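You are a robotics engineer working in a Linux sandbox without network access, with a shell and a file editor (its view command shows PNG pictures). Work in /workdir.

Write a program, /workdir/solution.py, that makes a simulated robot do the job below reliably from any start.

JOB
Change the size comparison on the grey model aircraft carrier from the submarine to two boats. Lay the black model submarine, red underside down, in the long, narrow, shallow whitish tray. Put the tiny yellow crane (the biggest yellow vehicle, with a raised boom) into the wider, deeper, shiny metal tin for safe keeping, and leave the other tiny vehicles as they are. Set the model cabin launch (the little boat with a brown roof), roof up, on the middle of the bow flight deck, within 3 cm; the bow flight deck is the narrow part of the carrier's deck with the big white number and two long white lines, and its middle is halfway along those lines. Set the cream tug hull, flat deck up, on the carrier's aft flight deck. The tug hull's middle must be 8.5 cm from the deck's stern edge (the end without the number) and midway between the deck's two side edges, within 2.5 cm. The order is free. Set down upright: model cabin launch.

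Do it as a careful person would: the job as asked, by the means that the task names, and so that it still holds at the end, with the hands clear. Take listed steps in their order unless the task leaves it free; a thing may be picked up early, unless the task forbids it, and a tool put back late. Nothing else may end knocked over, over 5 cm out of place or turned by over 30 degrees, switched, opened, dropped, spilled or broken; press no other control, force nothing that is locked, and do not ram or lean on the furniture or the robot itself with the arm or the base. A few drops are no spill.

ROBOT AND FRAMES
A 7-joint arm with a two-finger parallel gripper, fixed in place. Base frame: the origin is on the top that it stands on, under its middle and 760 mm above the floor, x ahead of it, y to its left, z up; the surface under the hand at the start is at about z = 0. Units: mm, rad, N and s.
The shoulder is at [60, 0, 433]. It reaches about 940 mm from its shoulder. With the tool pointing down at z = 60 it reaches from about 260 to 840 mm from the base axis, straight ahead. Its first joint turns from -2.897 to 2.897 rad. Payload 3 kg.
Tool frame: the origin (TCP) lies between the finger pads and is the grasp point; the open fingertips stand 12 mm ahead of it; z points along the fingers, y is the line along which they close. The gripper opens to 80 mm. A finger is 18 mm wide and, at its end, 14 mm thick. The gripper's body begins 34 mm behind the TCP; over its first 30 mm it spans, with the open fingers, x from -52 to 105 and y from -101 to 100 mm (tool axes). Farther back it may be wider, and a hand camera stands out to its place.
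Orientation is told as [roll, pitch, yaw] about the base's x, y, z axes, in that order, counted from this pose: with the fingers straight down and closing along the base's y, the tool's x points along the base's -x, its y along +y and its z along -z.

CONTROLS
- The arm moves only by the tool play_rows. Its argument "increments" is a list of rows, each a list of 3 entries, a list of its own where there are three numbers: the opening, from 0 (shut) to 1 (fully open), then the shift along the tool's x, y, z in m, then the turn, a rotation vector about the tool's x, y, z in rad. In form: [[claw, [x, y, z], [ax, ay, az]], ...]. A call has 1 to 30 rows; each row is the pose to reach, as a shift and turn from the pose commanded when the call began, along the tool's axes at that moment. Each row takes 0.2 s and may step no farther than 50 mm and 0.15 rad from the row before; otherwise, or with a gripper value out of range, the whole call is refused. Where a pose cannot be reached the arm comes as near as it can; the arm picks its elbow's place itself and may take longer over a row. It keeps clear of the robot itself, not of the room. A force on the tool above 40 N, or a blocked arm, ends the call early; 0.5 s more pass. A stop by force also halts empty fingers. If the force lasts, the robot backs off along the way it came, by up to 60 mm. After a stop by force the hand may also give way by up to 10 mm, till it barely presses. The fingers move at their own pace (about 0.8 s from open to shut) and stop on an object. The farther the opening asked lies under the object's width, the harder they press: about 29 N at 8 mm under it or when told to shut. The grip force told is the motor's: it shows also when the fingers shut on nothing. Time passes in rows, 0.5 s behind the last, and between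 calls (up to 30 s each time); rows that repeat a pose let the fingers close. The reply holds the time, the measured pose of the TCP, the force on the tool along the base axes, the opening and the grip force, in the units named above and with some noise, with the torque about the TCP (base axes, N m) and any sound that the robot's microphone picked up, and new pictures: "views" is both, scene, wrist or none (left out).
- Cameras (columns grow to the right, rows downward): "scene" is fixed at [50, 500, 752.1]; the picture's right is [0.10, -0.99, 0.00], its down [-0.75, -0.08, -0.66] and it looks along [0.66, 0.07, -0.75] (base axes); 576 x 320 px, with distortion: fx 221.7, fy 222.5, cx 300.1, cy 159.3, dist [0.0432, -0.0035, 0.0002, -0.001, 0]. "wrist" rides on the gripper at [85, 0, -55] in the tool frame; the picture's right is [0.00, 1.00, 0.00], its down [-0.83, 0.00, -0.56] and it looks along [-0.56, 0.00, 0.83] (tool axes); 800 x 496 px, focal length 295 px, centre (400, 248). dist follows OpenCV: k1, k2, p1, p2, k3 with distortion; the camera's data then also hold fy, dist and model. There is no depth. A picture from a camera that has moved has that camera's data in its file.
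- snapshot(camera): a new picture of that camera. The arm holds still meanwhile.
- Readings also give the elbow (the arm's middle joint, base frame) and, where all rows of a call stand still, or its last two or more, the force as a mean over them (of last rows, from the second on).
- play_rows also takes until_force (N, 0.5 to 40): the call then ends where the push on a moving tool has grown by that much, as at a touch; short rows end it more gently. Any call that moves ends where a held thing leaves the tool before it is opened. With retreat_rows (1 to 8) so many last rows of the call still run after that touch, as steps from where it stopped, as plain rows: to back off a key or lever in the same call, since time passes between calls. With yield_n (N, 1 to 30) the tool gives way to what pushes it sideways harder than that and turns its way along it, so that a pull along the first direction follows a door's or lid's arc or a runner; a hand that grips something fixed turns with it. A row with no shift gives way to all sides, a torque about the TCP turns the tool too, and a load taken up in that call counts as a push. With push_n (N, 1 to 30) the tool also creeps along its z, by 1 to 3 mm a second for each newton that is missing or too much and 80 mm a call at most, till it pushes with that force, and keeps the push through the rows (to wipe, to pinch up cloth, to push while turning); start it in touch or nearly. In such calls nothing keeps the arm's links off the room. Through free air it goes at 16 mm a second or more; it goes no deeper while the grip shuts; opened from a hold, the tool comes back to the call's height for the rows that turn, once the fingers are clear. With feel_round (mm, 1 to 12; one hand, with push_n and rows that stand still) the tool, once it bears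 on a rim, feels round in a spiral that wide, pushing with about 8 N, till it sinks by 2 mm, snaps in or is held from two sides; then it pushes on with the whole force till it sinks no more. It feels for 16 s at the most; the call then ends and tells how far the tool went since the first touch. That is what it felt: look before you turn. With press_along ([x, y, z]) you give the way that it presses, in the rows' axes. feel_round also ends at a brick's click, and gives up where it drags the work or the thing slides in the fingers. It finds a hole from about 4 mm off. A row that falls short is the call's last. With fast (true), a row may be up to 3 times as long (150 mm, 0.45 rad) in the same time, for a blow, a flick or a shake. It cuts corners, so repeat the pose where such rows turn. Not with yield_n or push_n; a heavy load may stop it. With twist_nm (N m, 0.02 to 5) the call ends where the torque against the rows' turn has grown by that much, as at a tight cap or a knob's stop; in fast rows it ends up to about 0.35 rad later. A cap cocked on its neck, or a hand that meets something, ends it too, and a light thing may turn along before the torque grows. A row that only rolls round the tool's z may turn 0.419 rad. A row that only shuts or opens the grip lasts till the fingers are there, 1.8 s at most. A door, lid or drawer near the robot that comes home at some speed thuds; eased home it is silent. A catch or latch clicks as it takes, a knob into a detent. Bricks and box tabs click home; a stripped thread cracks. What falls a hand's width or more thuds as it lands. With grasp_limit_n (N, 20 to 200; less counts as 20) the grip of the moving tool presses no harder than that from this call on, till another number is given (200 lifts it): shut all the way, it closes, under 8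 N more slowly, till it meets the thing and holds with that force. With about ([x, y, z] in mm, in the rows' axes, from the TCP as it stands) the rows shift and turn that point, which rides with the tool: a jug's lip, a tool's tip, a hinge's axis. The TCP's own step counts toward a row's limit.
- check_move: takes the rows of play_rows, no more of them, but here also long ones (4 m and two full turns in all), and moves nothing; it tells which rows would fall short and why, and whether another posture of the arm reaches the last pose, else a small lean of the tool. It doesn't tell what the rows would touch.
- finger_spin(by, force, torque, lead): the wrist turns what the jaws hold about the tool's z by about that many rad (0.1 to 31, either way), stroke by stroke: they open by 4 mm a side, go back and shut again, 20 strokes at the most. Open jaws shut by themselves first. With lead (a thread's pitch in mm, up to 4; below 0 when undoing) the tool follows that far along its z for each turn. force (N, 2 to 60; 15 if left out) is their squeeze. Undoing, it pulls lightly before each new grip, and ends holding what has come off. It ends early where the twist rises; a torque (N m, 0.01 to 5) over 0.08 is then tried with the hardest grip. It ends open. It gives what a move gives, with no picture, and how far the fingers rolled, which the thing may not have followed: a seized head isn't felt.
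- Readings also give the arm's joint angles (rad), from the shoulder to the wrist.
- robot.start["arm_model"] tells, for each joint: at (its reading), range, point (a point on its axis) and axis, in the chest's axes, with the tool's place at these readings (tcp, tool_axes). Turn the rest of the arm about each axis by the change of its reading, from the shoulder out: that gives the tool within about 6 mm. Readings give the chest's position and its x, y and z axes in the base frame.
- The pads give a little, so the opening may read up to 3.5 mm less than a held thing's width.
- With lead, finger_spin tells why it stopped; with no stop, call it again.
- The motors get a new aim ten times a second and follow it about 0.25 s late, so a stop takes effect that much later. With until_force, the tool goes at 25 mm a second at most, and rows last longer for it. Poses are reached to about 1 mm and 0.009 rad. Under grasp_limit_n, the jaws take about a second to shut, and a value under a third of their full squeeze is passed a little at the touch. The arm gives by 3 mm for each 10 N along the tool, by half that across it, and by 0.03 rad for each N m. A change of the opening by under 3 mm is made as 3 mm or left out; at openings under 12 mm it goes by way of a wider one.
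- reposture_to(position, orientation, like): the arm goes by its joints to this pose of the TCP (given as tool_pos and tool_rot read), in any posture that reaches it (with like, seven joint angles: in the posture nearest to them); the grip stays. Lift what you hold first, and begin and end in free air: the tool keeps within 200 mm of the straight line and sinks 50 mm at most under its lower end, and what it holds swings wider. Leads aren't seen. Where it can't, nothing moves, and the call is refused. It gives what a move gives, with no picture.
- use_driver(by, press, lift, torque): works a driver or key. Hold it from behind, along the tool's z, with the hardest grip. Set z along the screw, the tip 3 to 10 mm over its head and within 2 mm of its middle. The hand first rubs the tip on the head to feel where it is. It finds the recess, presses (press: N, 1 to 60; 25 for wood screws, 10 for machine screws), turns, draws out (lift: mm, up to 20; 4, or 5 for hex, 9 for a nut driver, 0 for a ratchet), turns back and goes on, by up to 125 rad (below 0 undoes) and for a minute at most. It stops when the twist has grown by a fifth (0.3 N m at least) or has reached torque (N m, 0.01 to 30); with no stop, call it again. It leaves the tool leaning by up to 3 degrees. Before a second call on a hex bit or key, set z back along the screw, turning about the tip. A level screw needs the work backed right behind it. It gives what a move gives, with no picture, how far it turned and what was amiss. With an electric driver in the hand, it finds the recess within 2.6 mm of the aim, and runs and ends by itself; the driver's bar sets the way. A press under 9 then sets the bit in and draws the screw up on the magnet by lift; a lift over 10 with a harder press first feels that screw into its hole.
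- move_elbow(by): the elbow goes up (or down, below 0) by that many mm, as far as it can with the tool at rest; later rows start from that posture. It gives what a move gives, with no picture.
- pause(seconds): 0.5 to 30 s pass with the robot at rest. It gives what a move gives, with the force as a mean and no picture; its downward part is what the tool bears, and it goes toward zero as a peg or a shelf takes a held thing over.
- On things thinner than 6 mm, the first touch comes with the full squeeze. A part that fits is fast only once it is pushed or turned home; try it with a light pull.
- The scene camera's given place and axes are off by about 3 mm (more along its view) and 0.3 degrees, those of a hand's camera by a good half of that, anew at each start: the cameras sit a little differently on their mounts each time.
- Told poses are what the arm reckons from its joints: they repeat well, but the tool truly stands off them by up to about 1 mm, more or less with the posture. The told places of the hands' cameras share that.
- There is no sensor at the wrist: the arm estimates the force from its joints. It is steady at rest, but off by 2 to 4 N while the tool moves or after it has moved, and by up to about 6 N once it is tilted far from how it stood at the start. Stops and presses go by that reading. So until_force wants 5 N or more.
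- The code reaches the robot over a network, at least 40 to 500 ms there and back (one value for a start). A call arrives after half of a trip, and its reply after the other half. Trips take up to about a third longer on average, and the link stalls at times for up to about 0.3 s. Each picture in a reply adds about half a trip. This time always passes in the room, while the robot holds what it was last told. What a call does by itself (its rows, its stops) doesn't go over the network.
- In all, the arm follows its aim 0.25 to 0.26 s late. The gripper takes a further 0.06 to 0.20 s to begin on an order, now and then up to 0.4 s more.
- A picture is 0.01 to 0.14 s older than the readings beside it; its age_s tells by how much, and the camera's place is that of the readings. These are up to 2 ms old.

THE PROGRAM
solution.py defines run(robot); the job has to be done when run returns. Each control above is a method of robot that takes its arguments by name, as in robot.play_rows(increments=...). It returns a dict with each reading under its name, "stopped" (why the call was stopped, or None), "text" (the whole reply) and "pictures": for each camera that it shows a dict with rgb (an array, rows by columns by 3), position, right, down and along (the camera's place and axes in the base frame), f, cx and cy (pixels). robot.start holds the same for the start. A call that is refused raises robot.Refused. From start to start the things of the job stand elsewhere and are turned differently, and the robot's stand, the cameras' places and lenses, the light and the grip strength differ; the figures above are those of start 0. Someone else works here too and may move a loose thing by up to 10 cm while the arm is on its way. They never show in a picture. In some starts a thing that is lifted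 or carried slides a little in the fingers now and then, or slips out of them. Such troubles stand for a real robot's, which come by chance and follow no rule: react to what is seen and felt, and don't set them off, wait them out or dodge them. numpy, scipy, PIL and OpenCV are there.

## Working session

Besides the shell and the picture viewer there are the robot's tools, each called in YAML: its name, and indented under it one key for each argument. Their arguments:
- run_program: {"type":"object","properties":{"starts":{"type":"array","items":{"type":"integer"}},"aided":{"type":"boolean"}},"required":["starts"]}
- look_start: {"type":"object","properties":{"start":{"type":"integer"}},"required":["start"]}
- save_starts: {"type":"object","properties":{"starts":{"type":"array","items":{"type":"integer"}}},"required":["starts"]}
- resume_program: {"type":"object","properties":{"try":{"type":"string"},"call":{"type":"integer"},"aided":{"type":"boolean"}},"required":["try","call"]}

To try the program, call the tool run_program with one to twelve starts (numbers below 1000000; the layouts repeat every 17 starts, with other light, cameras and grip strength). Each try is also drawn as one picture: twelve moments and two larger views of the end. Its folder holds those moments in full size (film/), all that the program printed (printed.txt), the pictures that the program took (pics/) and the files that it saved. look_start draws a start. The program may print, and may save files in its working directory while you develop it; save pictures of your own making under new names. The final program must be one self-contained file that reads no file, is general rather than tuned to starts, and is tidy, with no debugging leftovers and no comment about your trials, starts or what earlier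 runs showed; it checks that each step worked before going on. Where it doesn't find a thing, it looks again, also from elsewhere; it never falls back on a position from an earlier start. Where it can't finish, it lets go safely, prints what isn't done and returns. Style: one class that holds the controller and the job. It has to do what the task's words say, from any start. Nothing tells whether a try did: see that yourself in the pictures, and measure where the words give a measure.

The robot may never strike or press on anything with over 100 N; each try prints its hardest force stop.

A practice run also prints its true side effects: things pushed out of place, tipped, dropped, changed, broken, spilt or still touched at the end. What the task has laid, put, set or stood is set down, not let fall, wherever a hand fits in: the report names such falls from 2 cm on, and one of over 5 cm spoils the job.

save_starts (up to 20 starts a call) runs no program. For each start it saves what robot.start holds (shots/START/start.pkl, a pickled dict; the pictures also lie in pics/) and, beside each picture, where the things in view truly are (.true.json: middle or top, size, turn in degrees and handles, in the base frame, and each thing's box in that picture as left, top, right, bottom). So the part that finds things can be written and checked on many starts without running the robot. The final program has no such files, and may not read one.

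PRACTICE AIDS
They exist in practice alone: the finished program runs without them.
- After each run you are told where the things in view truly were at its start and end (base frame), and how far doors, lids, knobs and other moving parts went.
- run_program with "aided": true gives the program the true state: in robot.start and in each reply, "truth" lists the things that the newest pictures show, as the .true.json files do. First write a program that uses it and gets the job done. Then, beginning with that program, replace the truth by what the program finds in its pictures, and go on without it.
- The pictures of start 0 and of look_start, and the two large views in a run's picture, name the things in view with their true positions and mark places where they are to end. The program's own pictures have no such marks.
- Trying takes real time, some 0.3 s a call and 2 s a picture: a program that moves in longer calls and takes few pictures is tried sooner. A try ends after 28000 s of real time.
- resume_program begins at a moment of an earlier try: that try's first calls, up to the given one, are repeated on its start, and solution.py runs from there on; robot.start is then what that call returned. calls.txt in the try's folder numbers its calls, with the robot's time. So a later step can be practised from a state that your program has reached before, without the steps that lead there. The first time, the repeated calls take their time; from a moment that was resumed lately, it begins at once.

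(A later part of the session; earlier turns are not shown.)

```bash
cd /workdir/dev; cat mk.sh; wc -l final.py; sed -n 1,330p final.py
```

```text
#!/bin/sh
cd /workdir/dev; if [ "$1" = pure ]; then cp final.py ../solution.py; else cat final.py wrap.py $1 > ../solution.py; fi
python -c "import ast;ast.parse(open('/workdir/solution.py').read())"
1233 final.py
"""Changes the size comparison on a model aircraft carrier.

The submarine goes into the tray, the crane into the tin, the launch onto the bow deck and the tug hull onto the aft
deck. All things are found in the wrist camera's pictures, by models of their outlines and colours.

Units are mm, rad and N. A thing's place is [x, y, z of its underside, heading]; the carrier's z is that of its deck.
A tool pose is [x, y, z, roll, pitch, heading].
"""
from collections import namedtuple
from itertools import product
from types import SimpleNamespace

import cv2
import numpy as np
from numpy.linalg import norm
from scipy.ndimage import maximum_filter
from scipy.spatial.transform import Rotation


def wrap(angle):
    return (angle + np.pi) % (2 * np.pi) - np.pi


def turn_z(angle):
    c, s = np.cos(angle), np.sin(angle)
    return np.array([[c, -s, 0], [s, c, 0], [0, 0, 1.0]])


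def placed(place, points):
    """Points given in a thing's own frame, in the base frame."""
    return np.asarray(points, float) @ turn_z(place[3]).T + place[:3]


def within(place, point):
    """A point of the base frame, in a thing's own frame."""
    return (point[:3] - place[:3]) @ turn_z(place[3])


def attitude(pose):
    """The tool's axes, as columns."""
    return Rotation.from_euler('xyz', pose[3:]).as_matrix() * [-1, 1, -1]


def box(x0, x1, y0, y1, z0, z1):
    return np.array([[x, y, z] for x in (x0, x1) for y in (y0, y1) for z in (z0, z1)], float)


def skin(boxes, step):
    """Points all over the faces of boxes."""
    points = []
    for b in boxes:
        ticks = [np.linspace(lo, hi, int(np.ceil((hi - lo) / step)) + 1) for lo, hi in zip(b[0::2], b[1::2])]
        grid = np.stack(np.meshgrid(*ticks), -1).reshape(-1, 3)
        points.append(grid[((grid == b[0::2]) | (grid == b[1::2])).any(1)])
    return np.vstack(points)


def rim(half_length, half_width, radius, z):
    corner = np.array([[half_length - radius * (1 - np.cos(a)), half_width - radius * (1 - np.sin(a)), z]
                       for a in np.radians([0, 30, 60, 90])])
    return np.vstack([corner * [sx, sy, 1] for sx in (1, -1) for sy in (1, -1)])


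def open_box(x, y, top):
    """The floor and four walls of a tray or a tin, as solids."""
    return [(-x, x, -y, y, FLOOR_Z), (-x, x, -y, WALL - y, top), (-x, x, y - WALL, y, top),
            (-x, WALL - x, -y, y, top), (x - WALL, x, -y, y, top)]


def stripe(x0, y0, x1, y1, width):
    side = np.array([y0 - y1, x1 - x0, 0]) / np.hypot(x1 - x0, y1 - y0) * width / 2
    return np.array([end + sign * side for end in ([x0, y0, 0], [x1, y1, 0]) for sign in (1, -1)])


TARGETS = {'submarine': 'tray', 'crane': 'tin', 'launch': 'carrier', 'tug': 'carrier'}
UP = np.array([0, 0, 1.0, 0, 0, 0])

# The hand, in tool axes.
HAND = skin([(-21, 21, -101, 101, -60, -34), (-32, 32, -104, 104, -100, -60), (-53, -20, -17, 17, -78, -41),
             (68, 107, -15, 15, -80, -40), (30, 85, -7, 7, -105, -60), (-50, 50, -50, 50, -250, -100)], 6)
FINGER = skin([(-9, 9, 0, 14, -8, 12), (-10, 10, 4, 20, -20, -8), (-11, 11, 4, 27, -34, -20)], 3)
FINGER_SHADES = [box(-9, 10, -1, 16, -8, 13), np.vstack([box(-9, 10, 8, 17, -7, -6), box(-11, 12, 3, 29, -40, -22)])]
FINGER_SEAMS = [np.linspace((9, 49.45, 10), (9, 49.7, -4), 14), np.linspace((7, 48, -5.7), (-7, 48, -5.7), 14)]
FINGERTIP = 12.0
CAMERA_AT = np.array([85.0, 0.0, -55.0])
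CAMERA_AXES = np.array([[0.0, 1.0, 0.0], [-0.827, 0.0, -0.562], [-0.562, 0.0, 0.827]])
CAMERA_PLUMB = 0.597  # the tool's pitch at which the camera looks straight down

# The things, each in its own frame with x toward the bow.
DECK_Z, FLOOR_Z, CLUTTER_Z = 82.0, 4.0, 32.0  # flight deck; inside of tray and tin; odds and ends on the bench
WALL = 4.0  # of tray and tin
DECK = np.float32([(x, y, 0) for x, y in [
    (-279, 30), (-276, -28), (-250, -36), (-240, -43), (-200, -52), (-157, -54), (-155, -77), (103, -85), (148, -49),
    (285, -37), (285, -5), (267, -1), (120, 18), (106, 60), (58, 62), (18, 52), (-208, 52), (-213, 35), (-243, 30)]])
DECK_LINES = [(102, 5.4, 229, 3.3, 3.8), (104, -41, 245, -30.1, 3.8), (-253, -12.2, -125, -13, 3.2),
              (-125, -13, 104, 28.9, 3.4), (-242, -18.7, -125, -21.7, 3.2), (-125, -21.3, 107, 23.5, 3.4),
              (-268, 0, -126, 1.3, 3), (-126, 1.3, 100, 46, 3), (-118, 21, 55, 49.4, 3.2),
              (-122, 26.6, -50, 38.3, 3.2), (-98, 48, -45, 44.3, 3), (-277.5, 30, -275, -27, 3)]
DECK_PATCHES = np.array([(-124, -31), (-143, 32)])  # yellow paint, not vehicles
DECK_GOALS = {'launch': np.array([173.0, -16.0, 0]),  # halfway along the two bow lines
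              'tug': np.array([-276.0 + 85, -1.0, 0])}  # 85 mm from the stern edge, midway between the sides
HULL_RADIUS = 8.8
HULL_SECTIONS = [(-68, 1), (-59, 3.2), (-49, 6), (-41, 7.8), (-32, 8.8), (55, 8.8), (63, 7.5), (70, 4.8), (75, 0.5)]
HULL = np.array([[[x, r * np.cos(a), HULL_RADIUS + r * np.sin(a)] for x, r in HULL_SECTIONS]
                 for a in np.radians(np.arange(0, 361, 15))])  # lengthwise lines: over the back, then under the keel
TUG_EDGE = np.array([[x, side * y, z] for side in (1, -1) for x, y, z in [
    (-51, 5, 14), (-46, 9, 14), (-40, 13.5, 14), (-32, 16.8, 14), (-22, 18, 14), (20, 18, 14), (30, 16.8, 15),
    (40, 12.3, 17), (47, 6, 19), (50.5, 0, 20),
    (-50, 5, 0), (-45, 9.5, 0), (-38, 13, 0), (-22, 16, 0), (20, 16, 0), (35, 10, 0), (44, 1, 0)]])

# Room that things take up: boxes as (x from, x to, y from, y to, top).
SOLIDS = {
    'stand': [(-240, 143, -135, 222, 100)],
    'carrier': [(-275, 305, -122, 95, -54), (-296, 326, -96, 68, -54), (112, 200, 52, 78, -42),  # plinth and label
                (-283, -205, -60, 44, 0), (-215, 122, -88, 66, 0), (110, 289, -72, 32, 0), (-110, 62, 60, 90, 0),
                (-94, -49, -68, -37, 38), (-94, -54, -60, -38, 52), (-100, -37, -55, -49, 56),  # island and masts
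                (-84, -50, -55, -49, 72), (-74, -61, -57, -47, 88), (-70, -64, -70, -34, 80),
                (116, 128, -82, -71, 35), (-196, -184, -54, -43, 17)],
    'vehicle': [(-5, 14, -5, 5, 13)],
    'submarine': [(-75, 75, -9, 9, 18), (-64, -55, -12, 12, 22), (30, 49, -4, 4, 34)],
    'crane': [(-9, 10, -4, 4, 21)],
    'launch': [(-31, 31, -10, 10, 12), (-12, 12, -8, 8, 22), (-7, 7, -2, 2, 31)],
    'tug': [(-50, 50, -18, 18, 20)],
    'tray': open_box(90, 28, 14),
    'tin': open_box(65, 45, 28),
}

# Tints are weights of the logarithms of red, green and blue.
TINTS = {'bright': (1 / 3, 1 / 3, 1 / 3), 'dark': (0, -0.5, -0.5), 'blue': (-1, 0, 1), 'brown': (1, -1, 0),
         'red': (1, -1.5, 0.5), 'yellow': (0.3, 0.7, -1)}
OUTLINES = {
    'deck': [('blue', DECK)],
    'carrier': [('bright', stripe(*line)) for line in DECK_LINES],
    'tray': [('bright', rim(90, 28, 7, 14))],
    'tin': [('dark', rim(64, 44, 9, 28))],
    'tug': [('bright', TUG_EDGE)],
    'launch': [('brown', box(-12, 12, -7.5, 7.5, 22, 22))],
    'submarine': [('dark', np.vstack(HULL)), ('red', box(-63, -56, -12, 12, HULL_RADIUS, HULL_RADIUS))],
}
PAINT = {
    'submarine': [('dark', np.vstack(HULL[:13])), ('red', np.vstack(HULL[12:])),
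                  ('red', box(-62, -57, 4, 11, 8.3, 9.3)), ('red', box(-62, -57, -11, -4, 8.3, 9.3)),
                  ('dark', box(30, 43, -1.8, 1.8, 17.6, 25)), ('bright', box(30.5, 41, -0.8, 0.8, 25, 34))],
    'crane': [('yellow', box(-7, 7, -3, 3, 1, 5)), ('yellow', box(-9.5, -3, -2.4, 2.4, 4, 9)),
              ('yellow', box(1, 6, -2, 2, 5, 13)),
              ('yellow', np.vstack([box(3.5, 7, -1.6, 1.6, 13, 13), box(7.5, 9.5, -1.4, 1.4, 20, 20)]))],
}

# How to look for a thing: from how far, with what grain of the search, and the least scores that count as
# having found it anew and as having seen it again where it was.
Sight = namedtuple('Sight', 'distance grain found seen')
SIGHTS = {'carrier': Sight(300, 7, 0.6, 0.6), 'tray': Sight(240, 2, 0.6, 0.55), 'tin': Sight(240, 2, 0.59, 0.55),
          'submarine': Sight(210, 2, 0.37, 0.3), 'crane': Sight(190, 0.7, 0.62, 0.36),
          'launch': Sight(220, 1.8, 0.66, 0.45), 'tug': Sight(230, 2.5, 0.66, 0.48)}
WORTH_A_LOOK = 0.6  # from this share of the latter score on, a place is looked at more closely

# Guesses to start a fit from, as (along, across, turn): for a thing seen before, and more for one sought anew.
SIDEWAYS, BOTH_WAYS = [(0, 0, 0), (0, 4, 0), (0, -4, 0)], [(0, 0, 0), (0, 0, np.pi)]
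NUDGES = {'carrier': SIDEWAYS, 'tray': SIDEWAYS, 'tin': SIDEWAYS + [(4, 0, 0), (-4, 0, 0)],
          'submarine': [(0, 0, 0)], 'crane': BOTH_WAYS, 'launch': [(0, 0, 0)], 'tug': BOTH_WAYS}
WIDER_NUDGES = {
    'carrier': [(0, side, turn) for side in (-8, -3, 3, 8) for turn in (-0.02, 0, 0.02)],
    'submarine': [(0, 60 * turn, turn) for turn in (-0.16, -0.1, -0.05, 0.05, 0.1, 0.16)] + [
        (along, side, flip) for along, side in ((-12, 0), (12, 0), (0, -5), (0, 5), (0, -10), (0, 10))
        for flip in (0, np.pi)],
    'crane': [(0, 0, turn) for turn in np.radians([60, 120, 240, 300])],
}

# Ways to take a thing: where along it, turned by how much, the fingertips' height, the opening, and how unwelcome.
Grip = namedtuple('Grip', 'along turn tip opening cost')
GRIPS = {
    'submarine': [Grip(along, 0, tip, opening, cost + extra)
                  for tip, opening, extra in ((4.5, 34, 0), (4.5, 26, 14), (7.5, 34, 36))
                  for along, cost in ((6, 0), (-16, 6), (18, 6), (-26, 16), (-36, 30))],
    'crane': [Grip(-1, turn, tip, 19 * abs(np.sin(turn)) + 7 * abs(np.cos(turn)) + slack,
                   4 * abs(turn) + 18 * abs(np.sin(2 * turn)) + extra)
              for turn in np.radians(np.arange(-75, 91, 15))
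              for tip, slack, extra in ((2.5, 16, 0), (2.5, 7, 14), (8, 7, 40))],
    'launch': [Grip(0, 0, 2.5, 36, 0), Grip(0, 0, 2.5, 29, 8), Grip(-10, 0, 2.5, 29, 16), Grip(10, 0, 2.5, 29, 16),
               Grip(0, np.pi / 2, 15.5, 34, 60)],
    'tug': [Grip(along, 0, 2.5, opening, cost + extra) for opening, extra in ((54, 0), (45, 10))
            for along, cost in ((0, 0), (-14, 6), (12, 6), (-26, 30), (24, 30))],
}
WIDTHS = {'submarine': (13, 21), 'crane': (2, 23), 'launch': (14, 26), 'tug': (30, 39)}
ASKEW, ON_ITS_SIDE = np.radians([12, 58])  # the submarine's roll: to put right in the tray; to put right before
FINGER_ROOM = 24.0  # what a finger needs beside a thing
PITCHES = np.radians([0, 10, -10, 18, -18, 25, -25, 30, 35, 40, 45, 50])


class CarrierJob:
    """Controls the arm and does the job. RuntimeError tells of a step to try anew, LookupError of a thing not found."""

    def __init__(self, robot):
        self.robot = robot
        self.state = robot.start
        model, chest = robot.start['arm_model'], np.array(robot.start['chest position'])
        self.joints_at, self.joint_range = np.array(model['at']), np.array(model['range'])
        self.joint_points, self.joint_axes = np.array(model['point']) + chest, np.array(model['axis'])
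        self.tool_at = np.array(model['tcp']) + chest
        self.tool_axes = Rotation.from_matrix(np.array(model['tool_axes']).T).as_matrix()
        self.centre = self.joint_points[1, :2]
        self.opening = 80.0
        self.camera_offset = np.zeros(3)
        self.overview = []
        self.view = None
        self.places = {'stand': np.zeros(4)}
        self.vehicles = []
        self.submarine_roll = 0.0
        self.load = None
        self.blocked_grips = set()
        self.missed = set()
        self.pushed = set()
        self.staged = None

    # ------------------------------------------------------------------------------------------ the arm's reach

    def azimuth(self, point):
        return np.arctan2(point[1] - self.centre[1], point[0] - self.centre[0])

    def pose(self, point, roll, pitch, heading):
        """A tool pose with its heading counted within the wrist's range, so that turns go the possible way round."""
        middle = self.azimuth(point) + np.pi / 4
        return np.r_[point[:3], roll, pitch, middle + wrap(heading - middle)]

    def here(self):
        return self.pose(self.state['tool_pos'], *self.state['tool_rot'])

    def forward(self, joints):
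        """The tool's position and axes, and the joints' points and axes, at these joint angles."""
        turn, shift, points, axes = np.eye(3), np.zeros(3), [], []
        turns = Rotation.from_rotvec(self.joint_axes * (joints - self.joints_at)[:, None]).as_matrix()
        for point, axis, own in zip(self.joint_points, self.joint_axes, turns):
            points.append(turn @ point + shift)
            axes.append(turn @ axis)
            shift, turn = shift + turn @ (point - own @ point), turn @ own
        return turn @ self.tool_at + shift, turn @ self.tool_axes, np.array(points), np.array(axes)

    def posture(self, pose, swivel=0.0):
        """Joint angles that reach a pose with the elbow up, or None."""
        azimuth, wanted, moving = self.azimuth(pose), attitude(pose), [0, 1, 3, 4, 5, 6]
        joints = np.array([azimuth - 0.6 * swivel, 0.6, swivel, 1.8, 0, 0.7, azimuth - pose[5]])
        for _ in range(25):
            tool, turn, points, axes = self.forward(joints)
            error = np.r_[pose[:3] - tool, 300 * Rotation.from_matrix(wanted @ turn.T).as_rotvec()]
            if norm(error) < 1:
                return joints
            slope = np.vstack([np.cross(axes, tool - points).T, 300 * axes.T])[:, moving]
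            step = np.linalg.solve(slope.T @ slope + 60 * np.eye(6), slope.T @ error)
            joints[moving] += step * min(1, 0.4 / np.abs(step).max())
        return None

    def strain(self, pose):
        """A cost that grows as a pose brings the joints near their limits; infinite where it is out of reach."""
        least = np.inf
        for swivel in (0.0, 0.7, -0.7):
            joints = self.posture(pose, swivel)
            if joints is not None:
                room = np.minimum(joints - self.joint_range[:, 0], self.joint_range[:, 1] - joints)
                room[3:5] = min(room[3] + 0.15, joints[3] - 0.72), 1.5 - abs(joints[4])
                if room.min() > 0:
                    least = min(least, 150 * np.sum(np.maximum(0.3 - room, 0) ** 1.5) + 6 * abs(swivel))
            if least < 8 or (joints is None and norm(pose[:2] - self.centre) > 600):
                break
        return least

    # ------------------------------------------------------------------------------------------ the room

    def relief(self, margin, without=(), ground=0.0):
        """A height map of the known things, each grown by a margin, in cells of 2 mm."""
        things = [(name, place) for name, place in self.places.items() if name not in without]
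        things += [('vehicle', place) for place in self.vehicles]
        solids = [(place[2] + solid[4], place, solid) for name, place in things for solid in SOLIDS[name]]
        relief = np.full((1100, 1100), ground, np.float32)
        for top, place, (x0, x1, y0, y1, _) in sorted(solids, key=lambda solid: solid[0]):
            corners = placed(place, box(x0 - margin, x1 + margin, y0 - margin, y1 + margin, 0, 0)[[0, 2, 6, 4]])
            cells = np.int32(np.round((corners[:, :2] + 1100) * 8))
            cv2.fillConvexPoly(relief, cells, float(max(top, ground)), shift=4)
        return relief

    @staticmethod
    def heights(relief, points):
        cells = np.clip(np.round((points[:, :2] + 1100) / 2).astype(int), 0, 1099)
        return relief[cells[:, 1], cells[:, 0]]

    def clearance(self, relief, pose, points):
        """How far the tool may sink from a pose until one of these points of it meets the relief."""
        points = points @ attitude(pose).T + pose[:3]
        return np.min(points[:, 2] - self.heights(relief, points))

    @staticmethod
    def fingers(opening):
        one = FINGER + [0, opening / 2, 0]
        return np.vstack([one, one * [1, -1, 1]])

    def covers(self, name, point):
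        """Whether a point lies over the base of a known thing."""
        if name not in self.places:
            return False
        x, y, _ = within(self.places[name], point)
        x0, x1, y0, y1, _ = SOLIDS[name][0]
        return x0 < x < x1 and y0 < y < y1

    def support(self, point):
        """The height of the deck, the bench or a floor at a point; not a number on the carrier's plinth."""
        if self.covers('carrier', point):
            on_deck = cv2.pointPolygonTest(DECK[:, :2].copy(), within(self.places['carrier'], point)[:2].tolist(), True)
            return DECK_Z if on_deck > -3 else np.nan
        return FLOOR_Z if self.covers('tray', point) or self.covers('tin', point) else 0.0

    def perch(self, name):
        """The height at which a thing's middle rests, given that it may lie across a wall of the tray or the tin."""
        relief, place = self.relief(0, set(self.places) - {'tray', 'tin'}), self.places[name]
        aft, fore = (np.linspace(0.02, 0.8, 40) * end for end in SOLIDS[name][0][:2])
        aft_z, fore_z = (self.heights(relief, placed(place, np.outer(along, [1, 0, 0]))) for along in (aft, fore))
        return np.max((np.outer(aft_z, fore) - np.outer(aft, fore_z)) / (fore - aft[:, None]))

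    def sweep(self, corners):
        """Close poses from corner to corner, in arcs round the arm's base."""
        polar = np.array([np.r_[self.azimuth(pose), norm(pose[:2] - self.centre), pose[2:]] for pose in corners])
        legs = np.diff(corners, axis=0)
        along = np.r_[0, np.cumsum(np.maximum(norm(legs[:, :2], axis=1) / 10, norm(legs[:, 3:], axis=1) / 0.06) + 1e-6)]
        at = np.linspace(0, along[-1], int(along[-1]) + 2)
        path = np.stack([np.interp(at, along, column) for column in polar.T], 1)
        path[:, :2] = self.centre + path[:, 1:2] * np.c_[np.cos(path[:, 0]), np.sin(path[:, 0])]
        return path

    def drawn_in(self, pose, lean):
        """A pose moved to the arm's easy reach, with a share of its lean."""
        out = pose[:2] - self.centre
        return np.r_[self.centre + out * np.clip(norm(out), 470, 600) / norm(out), pose[2], pose[3:5] * lean, pose[5]]
```

```bash
cd /workdir/dev; sed -n 330,790p final.py
```

```text
        return np.r_[self.centre + out * np.clip(norm(out), 470, 600) / norm(out), pose[2], pose[3:5] * lean, pose[5]]

    def route(self, start, end, load):
        """A way between two poses that is easy on the joints and keeps just clear above all things."""
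        relief = self.relief(12, [load.name] if load else [], CLUTTER_Z)
        fingers = self.fingers(max(self.opening, self.state['gripper_width'], 36))
        points = np.vstack([HAND, fingers] + (load.parts if load else []))
        ways = []
        for extra, lean in ((0, None), (4, 1), (10, 0)):
            between = [] if lean is None else [self.drawn_in(start, lean), self.drawn_in(end, lean)]
            path = self.sweep([start] + between + [end])
            z = path[:, 2]
            z += [max((12 if load else 25) - self.clearance(relief, pose, points), 0) for pose in path]
            i = 0
            while i < len(z) - 1:  # stretch the heights taut over their peaks
                j = i + 1 + np.argmax((z[i + 1:] - z[i]) / np.arange(1, len(z) - i))
                z[i:j + 1] = np.linspace(z[i], z[j], j - i + 1)
                i = j
            ways.append((extra + max([min(self.strain(pose), 100) for pose in path[3:-2:4]], default=0), path))
            if ways[-1][0] < 10:
                break
        return [start, *min(ways, key=lambda way: way[0])[1], end]

    # ------------------------------------------------------------------------------------------ motion

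    @staticmethod
    def paced(corners, step):
        """One pose for each row along the corners, with a half step at both ends."""
        legs = np.diff(corners, axis=0)
        lengths = np.maximum(norm(legs[:, :3], axis=1) / step, norm(legs[:, 3:], axis=1) / 0.105)
        along = np.r_[0, np.cumsum(lengths + 1e-9)]
        count = int(np.ceil(along[-1]))
        at = np.r_[np.arange(count) + 0.5, count] * along[-1] / count
        return list(np.stack([np.interp(at, along, column) for column in np.transpose(corners)], 1))

    def rows(self, poses):
        now = self.here()
        axes, rows, turn = attitude(now), [], np.zeros(3)
        for pose in poses:
            short_way = Rotation.from_matrix(axes.T @ attitude(pose)).as_rotvec()
            long_way = short_way * (1 - 2 * np.pi / max(norm(short_way), 1e-6))
            turn = long_way if norm(long_way - turn) < norm(short_way - turn) - 1 else short_way
            rows.append([self.opening / 80, ((pose[:3] - now[:3]) @ axes / 1000).tolist(), turn.tolist()])
        return rows

    def in_reach(self, poses):
        some = np.unique(np.linspace(0, len(poses) - 1, 30).round().astype(int))
        return 'every row is in reach' in self.robot.check_move(increments=self.rows([poses[i] for i in some]))['text']

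    def arrived(self, pose):
        off = self.here() - pose
        return norm(off[:3]) < 8 and np.abs(wrap(off[3:])).max() < 0.06

    def play(self, poses, **options):
        """Goes through the poses; tells whether it came to the last one without a stop."""
        for first in range(0, len(poses), 26):
            part = poses[first:first + 26]
            self.state = self.robot.play_rows(increments=self.rows(part), **options)
            if self.load and not self.holds():
                self.expect_below(self.load.name)
                self.load = None
                raise RuntimeError('it slipped out of the fingers')
            if self.state['stopped'] or not self.arrived(part[-1]):
                return False
        return True

    def holds(self):
        lost = 'left the tool' in str(self.state['stopped'])
        return not lost and self.state['gripper_width'] > WIDTHS[self.load.name][0] / 2

    def expect_below(self, name):
        """Takes the spot under the hand as the first place to look for a thing."""
        now = self.here()
        self.places[name] = np.r_[now[:2], np.nan_to_num(self.support(now)), self.places[name][3]]

    def shift(self, pose, step, **options):
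        return self.play(self.paced([self.here(), pose], step), **options)

    def lower(self, pose, step):
        """Goes down to a pose until it touches something; gives the height left over."""
        for _ in range(2):  # the arm's own estimate of the force can feign a touch, but hardly twice
            if self.shift(pose, step, until_force=6.5) or self.here()[2] - pose[2] < 1.5:
                break
        return self.here()[2] - pose[2]

    def rise(self, height):
        return self.shift(self.here() + height * UP, 12)

    def travel(self, pose):
        if self.play(self.paced(self.route(self.here(), pose, self.load), 30 if self.load else 42)):
            return
        if not self.state['stopped'] and not self.load:
            self.unwind(pose)
        if not self.arrived(pose):
            raise RuntimeError('the arm did not get there')

    def unwind(self, pose):
        """Comes to a pose by way of a change of posture, made high above all things."""
        joints, high = np.array(self.state['joint angles']) * [1, 1, 1, 1, 0.95, 0.9, 0.95], np.r_[self.here()[:2], 340]
        for _ in range(30):  # the wrist may be at the end of its range, so shoulder and elbow alone lift the hand
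            tool, turn, points, axes = self.forward(joints)
            joints[[0, 1, 3]] += 0.25 * np.linalg.pinv(np.cross(axes, tool - points)[[0, 1, 3]].T) @ (high - tool)
        self.change_posture(np.r_[tool, Rotation.from_matrix(turn * [-1, 1, -1]).as_euler('xyz')], joints)
        above = pose + max(340 - pose[2], 0) * UP
        self.change_posture(above, self.posture(above))
        self.play(self.paced(self.route(self.here(), pose, None), 42))

    def change_posture(self, pose, joints):
        like = {} if joints is None else {'like': joints.tolist()}
        self.state = self.robot.reposture_to(position=pose[:3].tolist(), orientation=wrap(pose[3:]).tolist(), **like)

    def set_opening(self, opening, **options):
        self.opening = min(opening, 80.0)
        self.state = self.robot.play_rows(increments=[[self.opening / 80, [0, 0, 0], [0, 0, 0]]] * 2, **options)

    # ------------------------------------------------------------------------------------------ pictures

    def snapshot(self):
        """A new view from the wrist camera: log colours, the camera's place and the pixels free of the hand."""
        picture = self.robot.snapshot(camera='wrist')['pictures']['wrist']
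        axes = np.array([picture['right'], picture['down'], picture['along']], float)
        view = SimpleNamespace(log=cv2.GaussianBlur(np.log(np.float32(picture['rgb']) + 25), (0, 0), 0.7),
                               eye=np.array(picture['position']) + axes.T @ CAMERA_AXES @ self.camera_offset,
                               axes=axes, f=picture['f'], middle=np.array([picture['cx'], picture['cy']]) - 0.5)
        free = np.zeros(view.log.shape[:2], np.uint8)
        free[2:-22, 2:-2] = 1
        shades = [(shade + [0, self.state['gripper_width'] / 2, 0]) * [1, side, 1]
                  for shade in FINGER_SHADES for side in (1, -1)]
        for shade in shades + (self.load.parts if self.load else []):
            pixels = self.project(self.from_tool(view, self.camera_offset), shade)
            cv2.fillConvexPoly(free, cv2.convexHull(np.int32(pixels.round())), 0)
        view.free = cv2.erode(free, np.ones((5, 5), np.uint8))
        self.view = view
        return view

    @staticmethod
    def from_tool(view, offset):
        """The same view in the tool's frame."""
        return SimpleNamespace(**{**vars(view), 'eye': CAMERA_AT + offset, 'axes': CAMERA_AXES})

    @staticmethod
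    def project(view, points):
        rays = (points - view.eye) @ view.axes.T
        return rays[..., :2] / np.maximum(rays[..., 2:], 1.0) * view.f + view.middle

    @staticmethod
    def sample(image, pixels):
        values = cv2.remap(image, np.float32(pixels).reshape(-1, *pixels.shape[-2:]), None, cv2.INTER_LINEAR)
        return values.reshape(pixels.shape[:-1] + image.shape[2:])

    def rectified(self, view, low, shape, grain, z):
        """The view's log colours and free pixels as seen from straight above, on the level z."""
        ys, xs = np.mgrid[:shape[0], :shape[1]] * grain
        pixels = np.float32(self.project(view, np.stack([xs + low[0], ys + low[1], np.full(shape, z)], -1)))
        log = cv2.GaussianBlur(view.log, (0, 0), max(0.5 * grain * view.f / max(view.eye[2] - z, 50), 0.3))
        free = cv2.remap(view.free, pixels, None, cv2.INTER_NEAREST)
        return cv2.remap(log, pixels, None, cv2.INTER_LINEAR), cv2.erode(free, np.ones((3, 3), np.uint8))

    def edges_near(self, view, pixels, normals, tints, reach):
        """How far along each normal the likeliest edge of that tint lies, and its strength from 0 to 1."""
        steps = np.arange(-reach - 1, reach + 1.01, 0.5)
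        profile = self.sample(view.log, pixels[:, None] + steps[:, None] * normals[:, None])
        drop = np.einsum('nsc,nc->ns', profile[:, :-2] - profile[:, 2:], tints)
        peak = (drop[:, 1:-1] >= drop[:, :-2]) & (drop[:, 1:-1] >= drop[:, 2:])
        merit = peak * np.sqrt(np.maximum(drop[:, 1:-1], 0)) * np.exp(-0.5 * (steps[2:-2] / reach) ** 2)
        best = merit.argmax(1) + 1
        before, top, after = (drop[np.arange(len(best)), best + k] for k in (-1, 0, 1))
        between = np.clip(0.5 * (before - after) / np.minimum(before - 2 * top + after, -1e-6), -0.5, 0.5)
        return steps[best + 1] + 0.5 * between, (merit.max(1) > 0) * top ** 2 / (top ** 2 + 0.025 ** 2)

    @staticmethod
    def robust_step(slope, gaps, strength, reach):
        """The change of the unknowns that closes most of the gaps to the edges."""
        step = np.zeros(slope.shape[1])
        for scale in (1, 0.6, 0.35, 0.3):
            weight = strength / (1 + ((gaps - slope @ step) / (scale * reach)) ** 2) ** 2
            weighted = slope.T * weight
            step = np.linalg.solve(weighted @ slope + 0.02 * np.eye(len(step)), weighted @ gaps)
        return step

    def camera_offset_in(self, views):
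        """How far the camera sits off its told place, from the seams of the fully open fingers."""
        view = SimpleNamespace(**{**vars(views[0]), 'log': np.mean([view.log for view in views], 0)})
        points = np.vstack([seam * [1, side, 1] for seam in FINGER_SEAMS for side in (1, -1)])
        told = self.from_tool(view, 0)
        pixels = self.project(told, points)
        runs = (pixels[13::14] - pixels[::14]) * [[1], [-1], [1], [-1]]
        normals = np.repeat(runs[:, ::-1] * [1, -1] / norm(runs, axis=1)[:, None], 14, 0)
        offsets = np.mgrid[-8:8.1:0.5, -5:5.1:0.5, -9:9.1:0.5].reshape(3, -1).T
        pixels = self.project(told, points - offsets[:, None])
        pad, metal = (self.sample(view.log.mean(2), pixels + side * normals) for side in (-2, 2))
        offset = offsets[np.tanh((metal - pad) / 0.6).reshape(-1, 4, 14).mean(2).min(1).argmax()]
        for reach in (3, 2):
            pixels = self.project(told, points - offset)
            gaps, strength = self.edges_near(view, pixels, normals, np.tile(TINTS['dark'], (len(points), 1)), reach)
            slope = np.stack([((self.project(told, points - offset - nudge) - pixels) * normals).sum(1) * 10
                              for nudge in 0.1 * np.eye(3)], 1)
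            offset = offset + self.robust_step(slope, gaps, strength, reach)
        return offset

    # ------------------------------------------------------------------------------------------ models in pictures

    def outline(self, parts, place, view, gap):
        """Points along the parts' outlines in a view, with their outward normals in pixels and their tints."""
        found = []
        for tint, corners in parts:
            pixels = np.float32(self.project(view, placed(place, corners)))
            order = np.arange(len(DECK)) if corners is DECK else cv2.convexHull(pixels, returnPoints=False)[:, 0]
            if cv2.contourArea(pixels[order], oriented=True) < 0:
                order = order[::-1]
            order = np.r_[order, order[0]]
            runs = np.diff(pixels[order], axis=0)
            lengths = norm(runs, axis=1) + 1e-6
            along = np.r_[0, np.cumsum(lengths)]
            count = int(np.clip(along[-1] / gap, 12, 400))
            at = (np.arange(count) + 0.5) * along[-1] / count
            side = np.searchsorted(along, at) - 1
            points = np.stack([np.interp(at, along, column) for column in corners[order].T], 1)
            normals = runs[side, ::-1] * [1, -1] / lengths[side, None]
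            found.append(np.c_[points, normals, np.tile(TINTS[tint], (count, 1))])
        return np.split(np.vstack(found), [3, 5], axis=1)

    def fit_outline(self, parts, place, view, reaches):
        """Moves an outline onto the edges in a view; gives its place and the share of it that lies on edges."""
        nudges = np.array([[1, 0, 0, 0], [0, 1, 0, 0], [0, 0, 0, 0.02]])
        for reach in reaches:
            points, normals, tints = self.outline(parts, place, view, 3)
            zoom = np.clip(200 / norm(placed(place, points) - view.eye, axis=1, keepdims=True), 1, 3)
            pixels = self.project(view, placed(place, points))
            slope = np.stack([((self.project(view, placed(place + 0.1 * nudge, points)) - pixels) * normals).sum(1)
                              for nudge in nudges], 1) * 10 / zoom
            gaps, strength = self.edges_near(view, pixels, normals * zoom, tints, reach)
            seen = self.sample(view.free, pixels)
            step = self.robust_step(slope, gaps, strength * seen, reach)
            place = place + step @ nudges
        on_edge = strength * seen * np.exp(-0.5 * ((gaps - slope @ step) / 0.8) ** 2)
        return place, on_edge.sum() / max(seen.sum(), min(0.6 * len(seen), 150))

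    def template(self, name):
        """Points of a thing, the evidence wanted at each as a complex number, and how often that turns in one turn."""
        if name == 'submarine':
            body = skin([(-40, 24, -6, 6, 9, 9), (52, 66, -5, 5, 9, 9)], 4)  # without the bright masts
            planes = box(-61, -58, -7, 7, 9, 9)
            wanted = np.repeat([0.6 / len(body), 0.4j / len(planes)], [len(body), len(planes)])
            return np.vstack([body, planes]), wanted, 0
        above = SimpleNamespace(eye=[0, 0, 1e5], axes=np.diag([1, 1, -1]), f=1e5 / SIGHTS[name].grain, middle=0)
        points, normals, _ = self.outline(OUTLINES['deck' if name == 'carrier' else name], np.zeros(4), above, 1)
        spin = 2 if name in ('tray', 'tin') else 1
        return points, (normals @ [1, 1j]) ** spin / len(points), spin

    @staticmethod
    def evidence(name, log):
        """What each pixel tells for a template: darkness and redness for the submarine, else the edges' direction."""
        if name == 'submarine':
            contrast = log - cv2.medianBlur(np.uint8(log * 44), 31) / np.float32(44)
            red = cv2.dilate(contrast @ np.float32(TINTS['red']), np.ones((3, 3)))
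            return np.tanh(contrast @ np.float32(TINTS['dark']) / 0.4) + 1j * np.tanh(red / 0.3)
        dy, dx = np.gradient(cv2.GaussianBlur(log, (0, 0), 0.7), axis=(0, 1))
        if name in ('tray', 'tin'):  # squaring doubles the angle, so that the side of an edge doesn't count
            edges = np.mean((dx + 1j * dy) ** 2, 2)
            return edges / (np.abs(edges) + 0.04 ** 2)
        edges = -(dx + 1j * dy) @ np.float32(TINTS[OUTLINES['deck' if name == 'carrier' else name][0][0]])
        return edges / np.hypot(np.abs(edges), 0.04)

    def rough_places(self, name, views, low, high, z):
        """Places on the level z where the views bear out a thing's template, as (score, place) with the best first."""
        grain, (points, wanted, spin) = SIGHTS[name].grain, self.template(name)
        shape = tuple(np.ceil((high - low) / grain).astype(int)[::-1])
        field, seen = np.zeros(shape, np.complex64), np.zeros(shape, np.float32)
        for view in views:
            log, free = self.rectified(view, low, shape, grain, z + np.median(points[:, 2]))
            field += free * self.evidence(name, log)
            seen += free
        field /= np.maximum(seen, 1)
        radius = int(norm(points[:, :2], axis=1).max() / grain) + 2
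        span = np.pi if name in ('tray', 'tin', 'launch') else 2 * np.pi
        best, headings = np.zeros(shape, np.float32), np.zeros(shape)
        for heading in np.linspace(0, span, int(span * radius / 2) + 4, endpoint=False):
            cells = np.round(points @ turn_z(heading).T / grain).astype(int) + radius
            kernel = np.zeros((2 * radius + 1,) * 2, np.complex64)
            np.add.at(kernel, (cells[:, 1], cells[:, 0]), wanted * np.exp(1j * spin * heading))
            score = sum(cv2.filter2D(part(field).copy(), -1, part(kernel).copy(), borderType=cv2.BORDER_CONSTANT)
                        for part in (np.real, np.imag))
            headings[score > best] = heading
            best = np.maximum(best, score)
        ys, xs = np.nonzero((best == maximum_filter(best, 7)) & (best > 0.25))
        return [(best[y, x], np.array([low[0] + x * grain, low[1] + y * grain, z, headings[y, x]]))
                for y, x in sorted(zip(ys, xs), key=lambda cell: -best[cell])]

    def yellow_spots(self, view, low, high, z):
        """Places of small yellow things on the level z."""
        grain = SIGHTS['crane'].grain
        log, free = self.rectified(view, low, tuple(((high - low) / grain).astype(int)[::-1]), grain, z + 6)
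        yellow, brown = log @ np.float32(TINTS['yellow']), log @ np.float32(TINTS['brown'])
        mask = np.uint8((yellow > 0.4) & (brown < 0.3 * yellow) & (free > 0))
        _, _, stats, middles = cv2.connectedComponentsWithStats(cv2.morphologyEx(mask, cv2.MORPH_OPEN, np.ones((5, 5))))
        return [np.r_[low + middle * grain, z, 0] for middle, area in zip(middles[1:], stats[1:, 4] * grain ** 2)
                if 15 < area < 600]

    def paint_match(self, name, place, view):
        """A function of place and roll: the net area in mm2 where the thing's colours match the view, and its share."""
        half = 75 if name == 'submarine' else 20
        corners = self.project(view, placed(place, box(-half, half, -26, 26, 0, 34)))
        low = np.floor(corners.min(0))
        size = np.int32(2 * np.clip(corners.max(0) - low, 4, 500)).tolist()
        log, free = (cv2.warpAffine(image, np.c_[2 * np.eye(2), -2 * low], size) for image in (view.log, view.free))
        if not free.any():
            return lambda *_: (0.0, 0.0)
        if name == 'crane':
            yellow = log @ np.float32(TINTS['yellow'])
            usual, most = np.percentile(yellow[free > 0], (50, 99))
            enough = np.clip(0.33 * (most - usual), 0.22, 0.45)  # glare makes all yellow paler
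            fits, least = {'yellow': np.tanh(2.2 * (yellow - usual - enough) / enough)}, [80]
        else:
            axis = placed(place, np.linspace((-30, 0, HULL_RADIUS), (25, 0, HULL_RADIUS), 20))
            hull = np.median(self.sample(view.log, self.project(view, axis)) @ TINTS['dark'])
            usual = min(np.median(colours @ TINTS['dark']) for colours in (view.log[::8, ::8], log[free > 0][::8]))
            red = log @ np.float32(TINTS['red'])
            red = np.tanh((red - np.median(red[free > 0]) - 0.15) / 0.07)
            dark = np.tanh((log @ np.float32(TINTS['dark']) - np.clip(hull - 0.45, usual + 0.15, usual + 0.3)) / 0.15)
            fits, least = {'red': red, 'dark': np.minimum(dark, -red), 'bright': np.minimum(-dark, 0.5)}, [20, 300]
        layers = np.stack([0 * free, *fits.values()]) * free
        pixel_area = (norm(view.eye - place[:3]) / view.f / 2) ** 2
        pivot = np.array([0, 0, HULL_RADIUS])

        def match(at, roll=0.0):
            turn = Rotation.from_euler('x', roll).as_matrix()
            parts = [(tint, placed(at, (points - pivot) @ turn.T + pivot)) for tint, points in PAINT[name]]
            label = np.zeros(free.shape, np.uint8)
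            for tint, points in sorted(parts, key=lambda part: -norm(part[1].mean(0) - view.eye)):
                hull_pixels = cv2.convexHull(np.int32(np.round((self.project(view, points) - low) * 32)))
                cv2.fillConvexPoly(label, hull_pixels, 1 + list(fits).index(tint), shift=4)
            ys, xs = np.nonzero(label)
            net, seen = (np.bincount(label[ys, xs], values, 3)[1:] * pixel_area
                         for values in (layers[label[ys, xs], ys, xs], free[ys, xs]))
            seen = np.maximum(seen[:len(least)], least)
            return net.sum(), np.average(net[:len(least)] / seen, weights=np.maximum(seen, seen[-1]))
        return match

    def fit_crane(self, place, view):
        """Shifts and turns the crane's model until it covers the most yellow."""
        match = self.paint_match('crane', place, view)
        best = match(place)
        for size in (1, 0.5, 0.25):
            for _ in range(8):
                tries = [place + sign * size * step for step in np.diag([2, 2, 0, 0.3])[[0, 1, 3]] for sign in (1, -1)]
                result, nearby = max(((match(at), at) for at in tries), key=lambda found: found[0])
                if result <= best:
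                    break
                best, place = result, nearby
        return place, best[1]

    def measure_roll(self, place, view, step):
        """The submarine's roll, from its sail and its red parts, and how well its colours match at that roll."""
        match = self.paint_match('submarine', place, view)
        (_, share), roll = max((match(place, roll), roll) for roll in np.radians(np.arange(-140, 141, step)))
        return roll - np.clip(0.2 * roll, -0.23, 0.23), share  # blur makes the red seem wider than it is

    def refine(self, name, place, view):
        """The best place for a thing near a guess, and its score from 0 to 1."""
        if name == 'crane':
            return self.fit_crane(place, view)
        place, score = self.fit_outline(OUTLINES[name], place, view, (6, 4, 3, 2, 2))
        if name == 'submarine':
            score *= np.clip(self.measure_roll(place, view, 20)[1] / 0.7, 0, 1)
        return place, score

    def best_fit(self, name, place, view, nudges):
        """The best fit from several nearby guesses, since lines and shadows lie close beside the true edges."""
        guesses = [np.r_[placed(place, [along, side, 0]), place[3] + turn] for along, side, turn in nudges]
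        return max((self.refine(name, guess, view) for guess in guesses), key=lambda fit: fit[1])

    def dullness(self, name, place, views):
        """For the tray, how much darker its floor would look at this place than the whitest things of an overview."""
        if name != 'tray' or len(views) == 1:
            return 0.0
        floor, gaps = placed(place, skin([(-80, 80, -20, 20, FLOOR_Z, FLOOR_Z)], 5)), []
        for view in views:
            pixels = self.project(view, floor)
            if self.sample(view.free, pixels).mean() > 0.7:
                whitest = np.percentile(view.log[::3, ::3, 2], 99)
                gaps.append(whitest - np.percentile(self.sample(view.log, pixels)[:, 2], 85))
        return np.clip(np.median(gaps or [0.3]), 0, 0.3)

    def search(self, name, views, middle, half):
        """Places round a middle where a thing may be, as (score, place) with the best first."""
        size = np.abs(SOLIDS[name][0][:2]).max()
        low, high = middle[:2] - half - size, middle[:2] + half + size
        rough = []
        for z in {'carrier': [DECK_Z], 'tray': [0.0], 'tin': [0.0]}.get(name, [0.0, DECK_Z]):
            if name == 'crane':
                peaks = [(0, spot) for view in views for spot in self.yellow_spots(view, low, high, z)]
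            else:
                peaks = self.rough_places(name, views, low, high, z)
            peaks = [(score, place) for score, place in peaks if 150 < norm(place[:2] - self.centre) < 920]
            if name in TARGETS:
                peaks = [(score, np.r_[place[:2], self.support(place), place[3]]) for score, place in peaks
                         if abs(self.support(place) - z) <= FLOOR_Z]
            elif name != 'carrier':
                peaks = [(score, place) for score, place in peaks if not self.covers('carrier', place)]
                peaks = sorted(peaks[:60], key=lambda peak: self.dullness(name, peak[1], views) - peak[0])
            rough += peaks[:{'crane': 30, 'submarine': 3, 'carrier': 2}.get(name, 5)]
        found = []
        for rough_score, guess in rough:
            axis = placed(guess, np.linspace((-size, 0, 0), (size, 0, 0), 9))
            showing = [view for view in views if self.sample(view.free, self.project(view, axis)).mean() > 0.5]
            fits = []
            for view in sorted(showing, key=lambda view: norm(view.eye - guess[:3]))[:2]:
                start = guess
                if name == 'carrier':
                    start, _ = self.fit_outline(OUTLINES['deck'], guess, view, (10, 6, 3, 2))
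                fits.append(self.best_fit(name, start, view, NUDGES[name] + WIDER_NUDGES.get(name, [])))
            place, score = max(fits, key=lambda fit: fit[1], default=(guess, 0))
            found.append((score if name in ('crane', 'submarine', 'carrier') else (score + rough_score) / 2, place))
        return sorted(found, key=lambda match: self.dullness(name, match[1], views) - match[0])

    # ------------------------------------------------------------------------------------------ finding things

    def view_pose(self, point, distance, heading, pitch):
        """The pose that has a point in the middle of the picture, or else beside the load."""
        ray = ([0.35, -0.3, 1] if self.load else [0, 0, 1]) @ CAMERA_AXES
        ahead = attitude([0, 0, 0, 0, pitch, heading]) @ (CAMERA_AT + distance * ray)
        return self.pose(point[:3] - ahead, 0, pitch, heading)

    def go_and_look(self, pose):
        if not self.load:
            self.opening = 80.0
        self.travel(pose)
        if not self.load and self.state['gripper_width'] < 79:
            self.set_opening(80.0)
        return self.snapshot()

    def look_at(self, name, point, from_elsewhere):
        """A view of a place from as straight above as the arm allows, the carrier lying across the picture."""
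        relief, now, options = self.relief(15, ground=CLUTTER_Z), self.here(), []
        points = np.vstack([HAND, self.fingers(80)] + (self.load.parts if self.load else []))
        for turn in np.radians([-45, 0, 45, 90, 135, 180]):
            for pitch in (CAMERA_PLUMB, 0.4, 0.2, 0, -0.2):
                pose = self.view_pose(point, SIGHTS[name].distance, self.azimuth(point) + turn, pitch)
                pose[2] += max(25 - self.clearance(relief, pose, points), 0)
                swing = abs(pose[5] - now[5])
                cost = self.strain(pose) + 40 * (CAMERA_PLUMB - pitch) + 4 * swing
                cost += 60 * (from_elsewhere and swing < 0.7)
                cost += 30 * (name == 'carrier') * abs(np.cos(pose[5] - point[3]))
                options.append((cost, pose))
        cost, pose = min(options, key=lambda option: option[0])
        if cost == np.inf:
            pose = self.view_pose(self.drawn_in(np.r_[point[:3], 0, 0, 0], 0), 400, self.azimuth(point), 0.2)
        return self.go_and_look(pose)

    def look_round(self, azimuths, turn):
        """Takes views of the whole bench from high above."""
        self.overview = []
        for azimuth in np.radians(azimuths):
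            below = np.r_[self.centre + 540 * np.array([np.cos(azimuth), np.sin(azimuth)]), 0]
            self.overview.append(self.go_and_look(self.view_pose(below, 470, azimuth + turn, CAMERA_PLUMB)))

    def search_overview(self, name):
        found = self.search(name, self.overview, np.array([480.0, 0]), np.array([400, 850]))
        found = [place for score, place in found if score >= WORTH_A_LOOK * SIGHTS[name].seen]
        return [place for i, place in enumerate(found) if all(norm((place - better)[:2]) > 40 for better in found[:i])]
```

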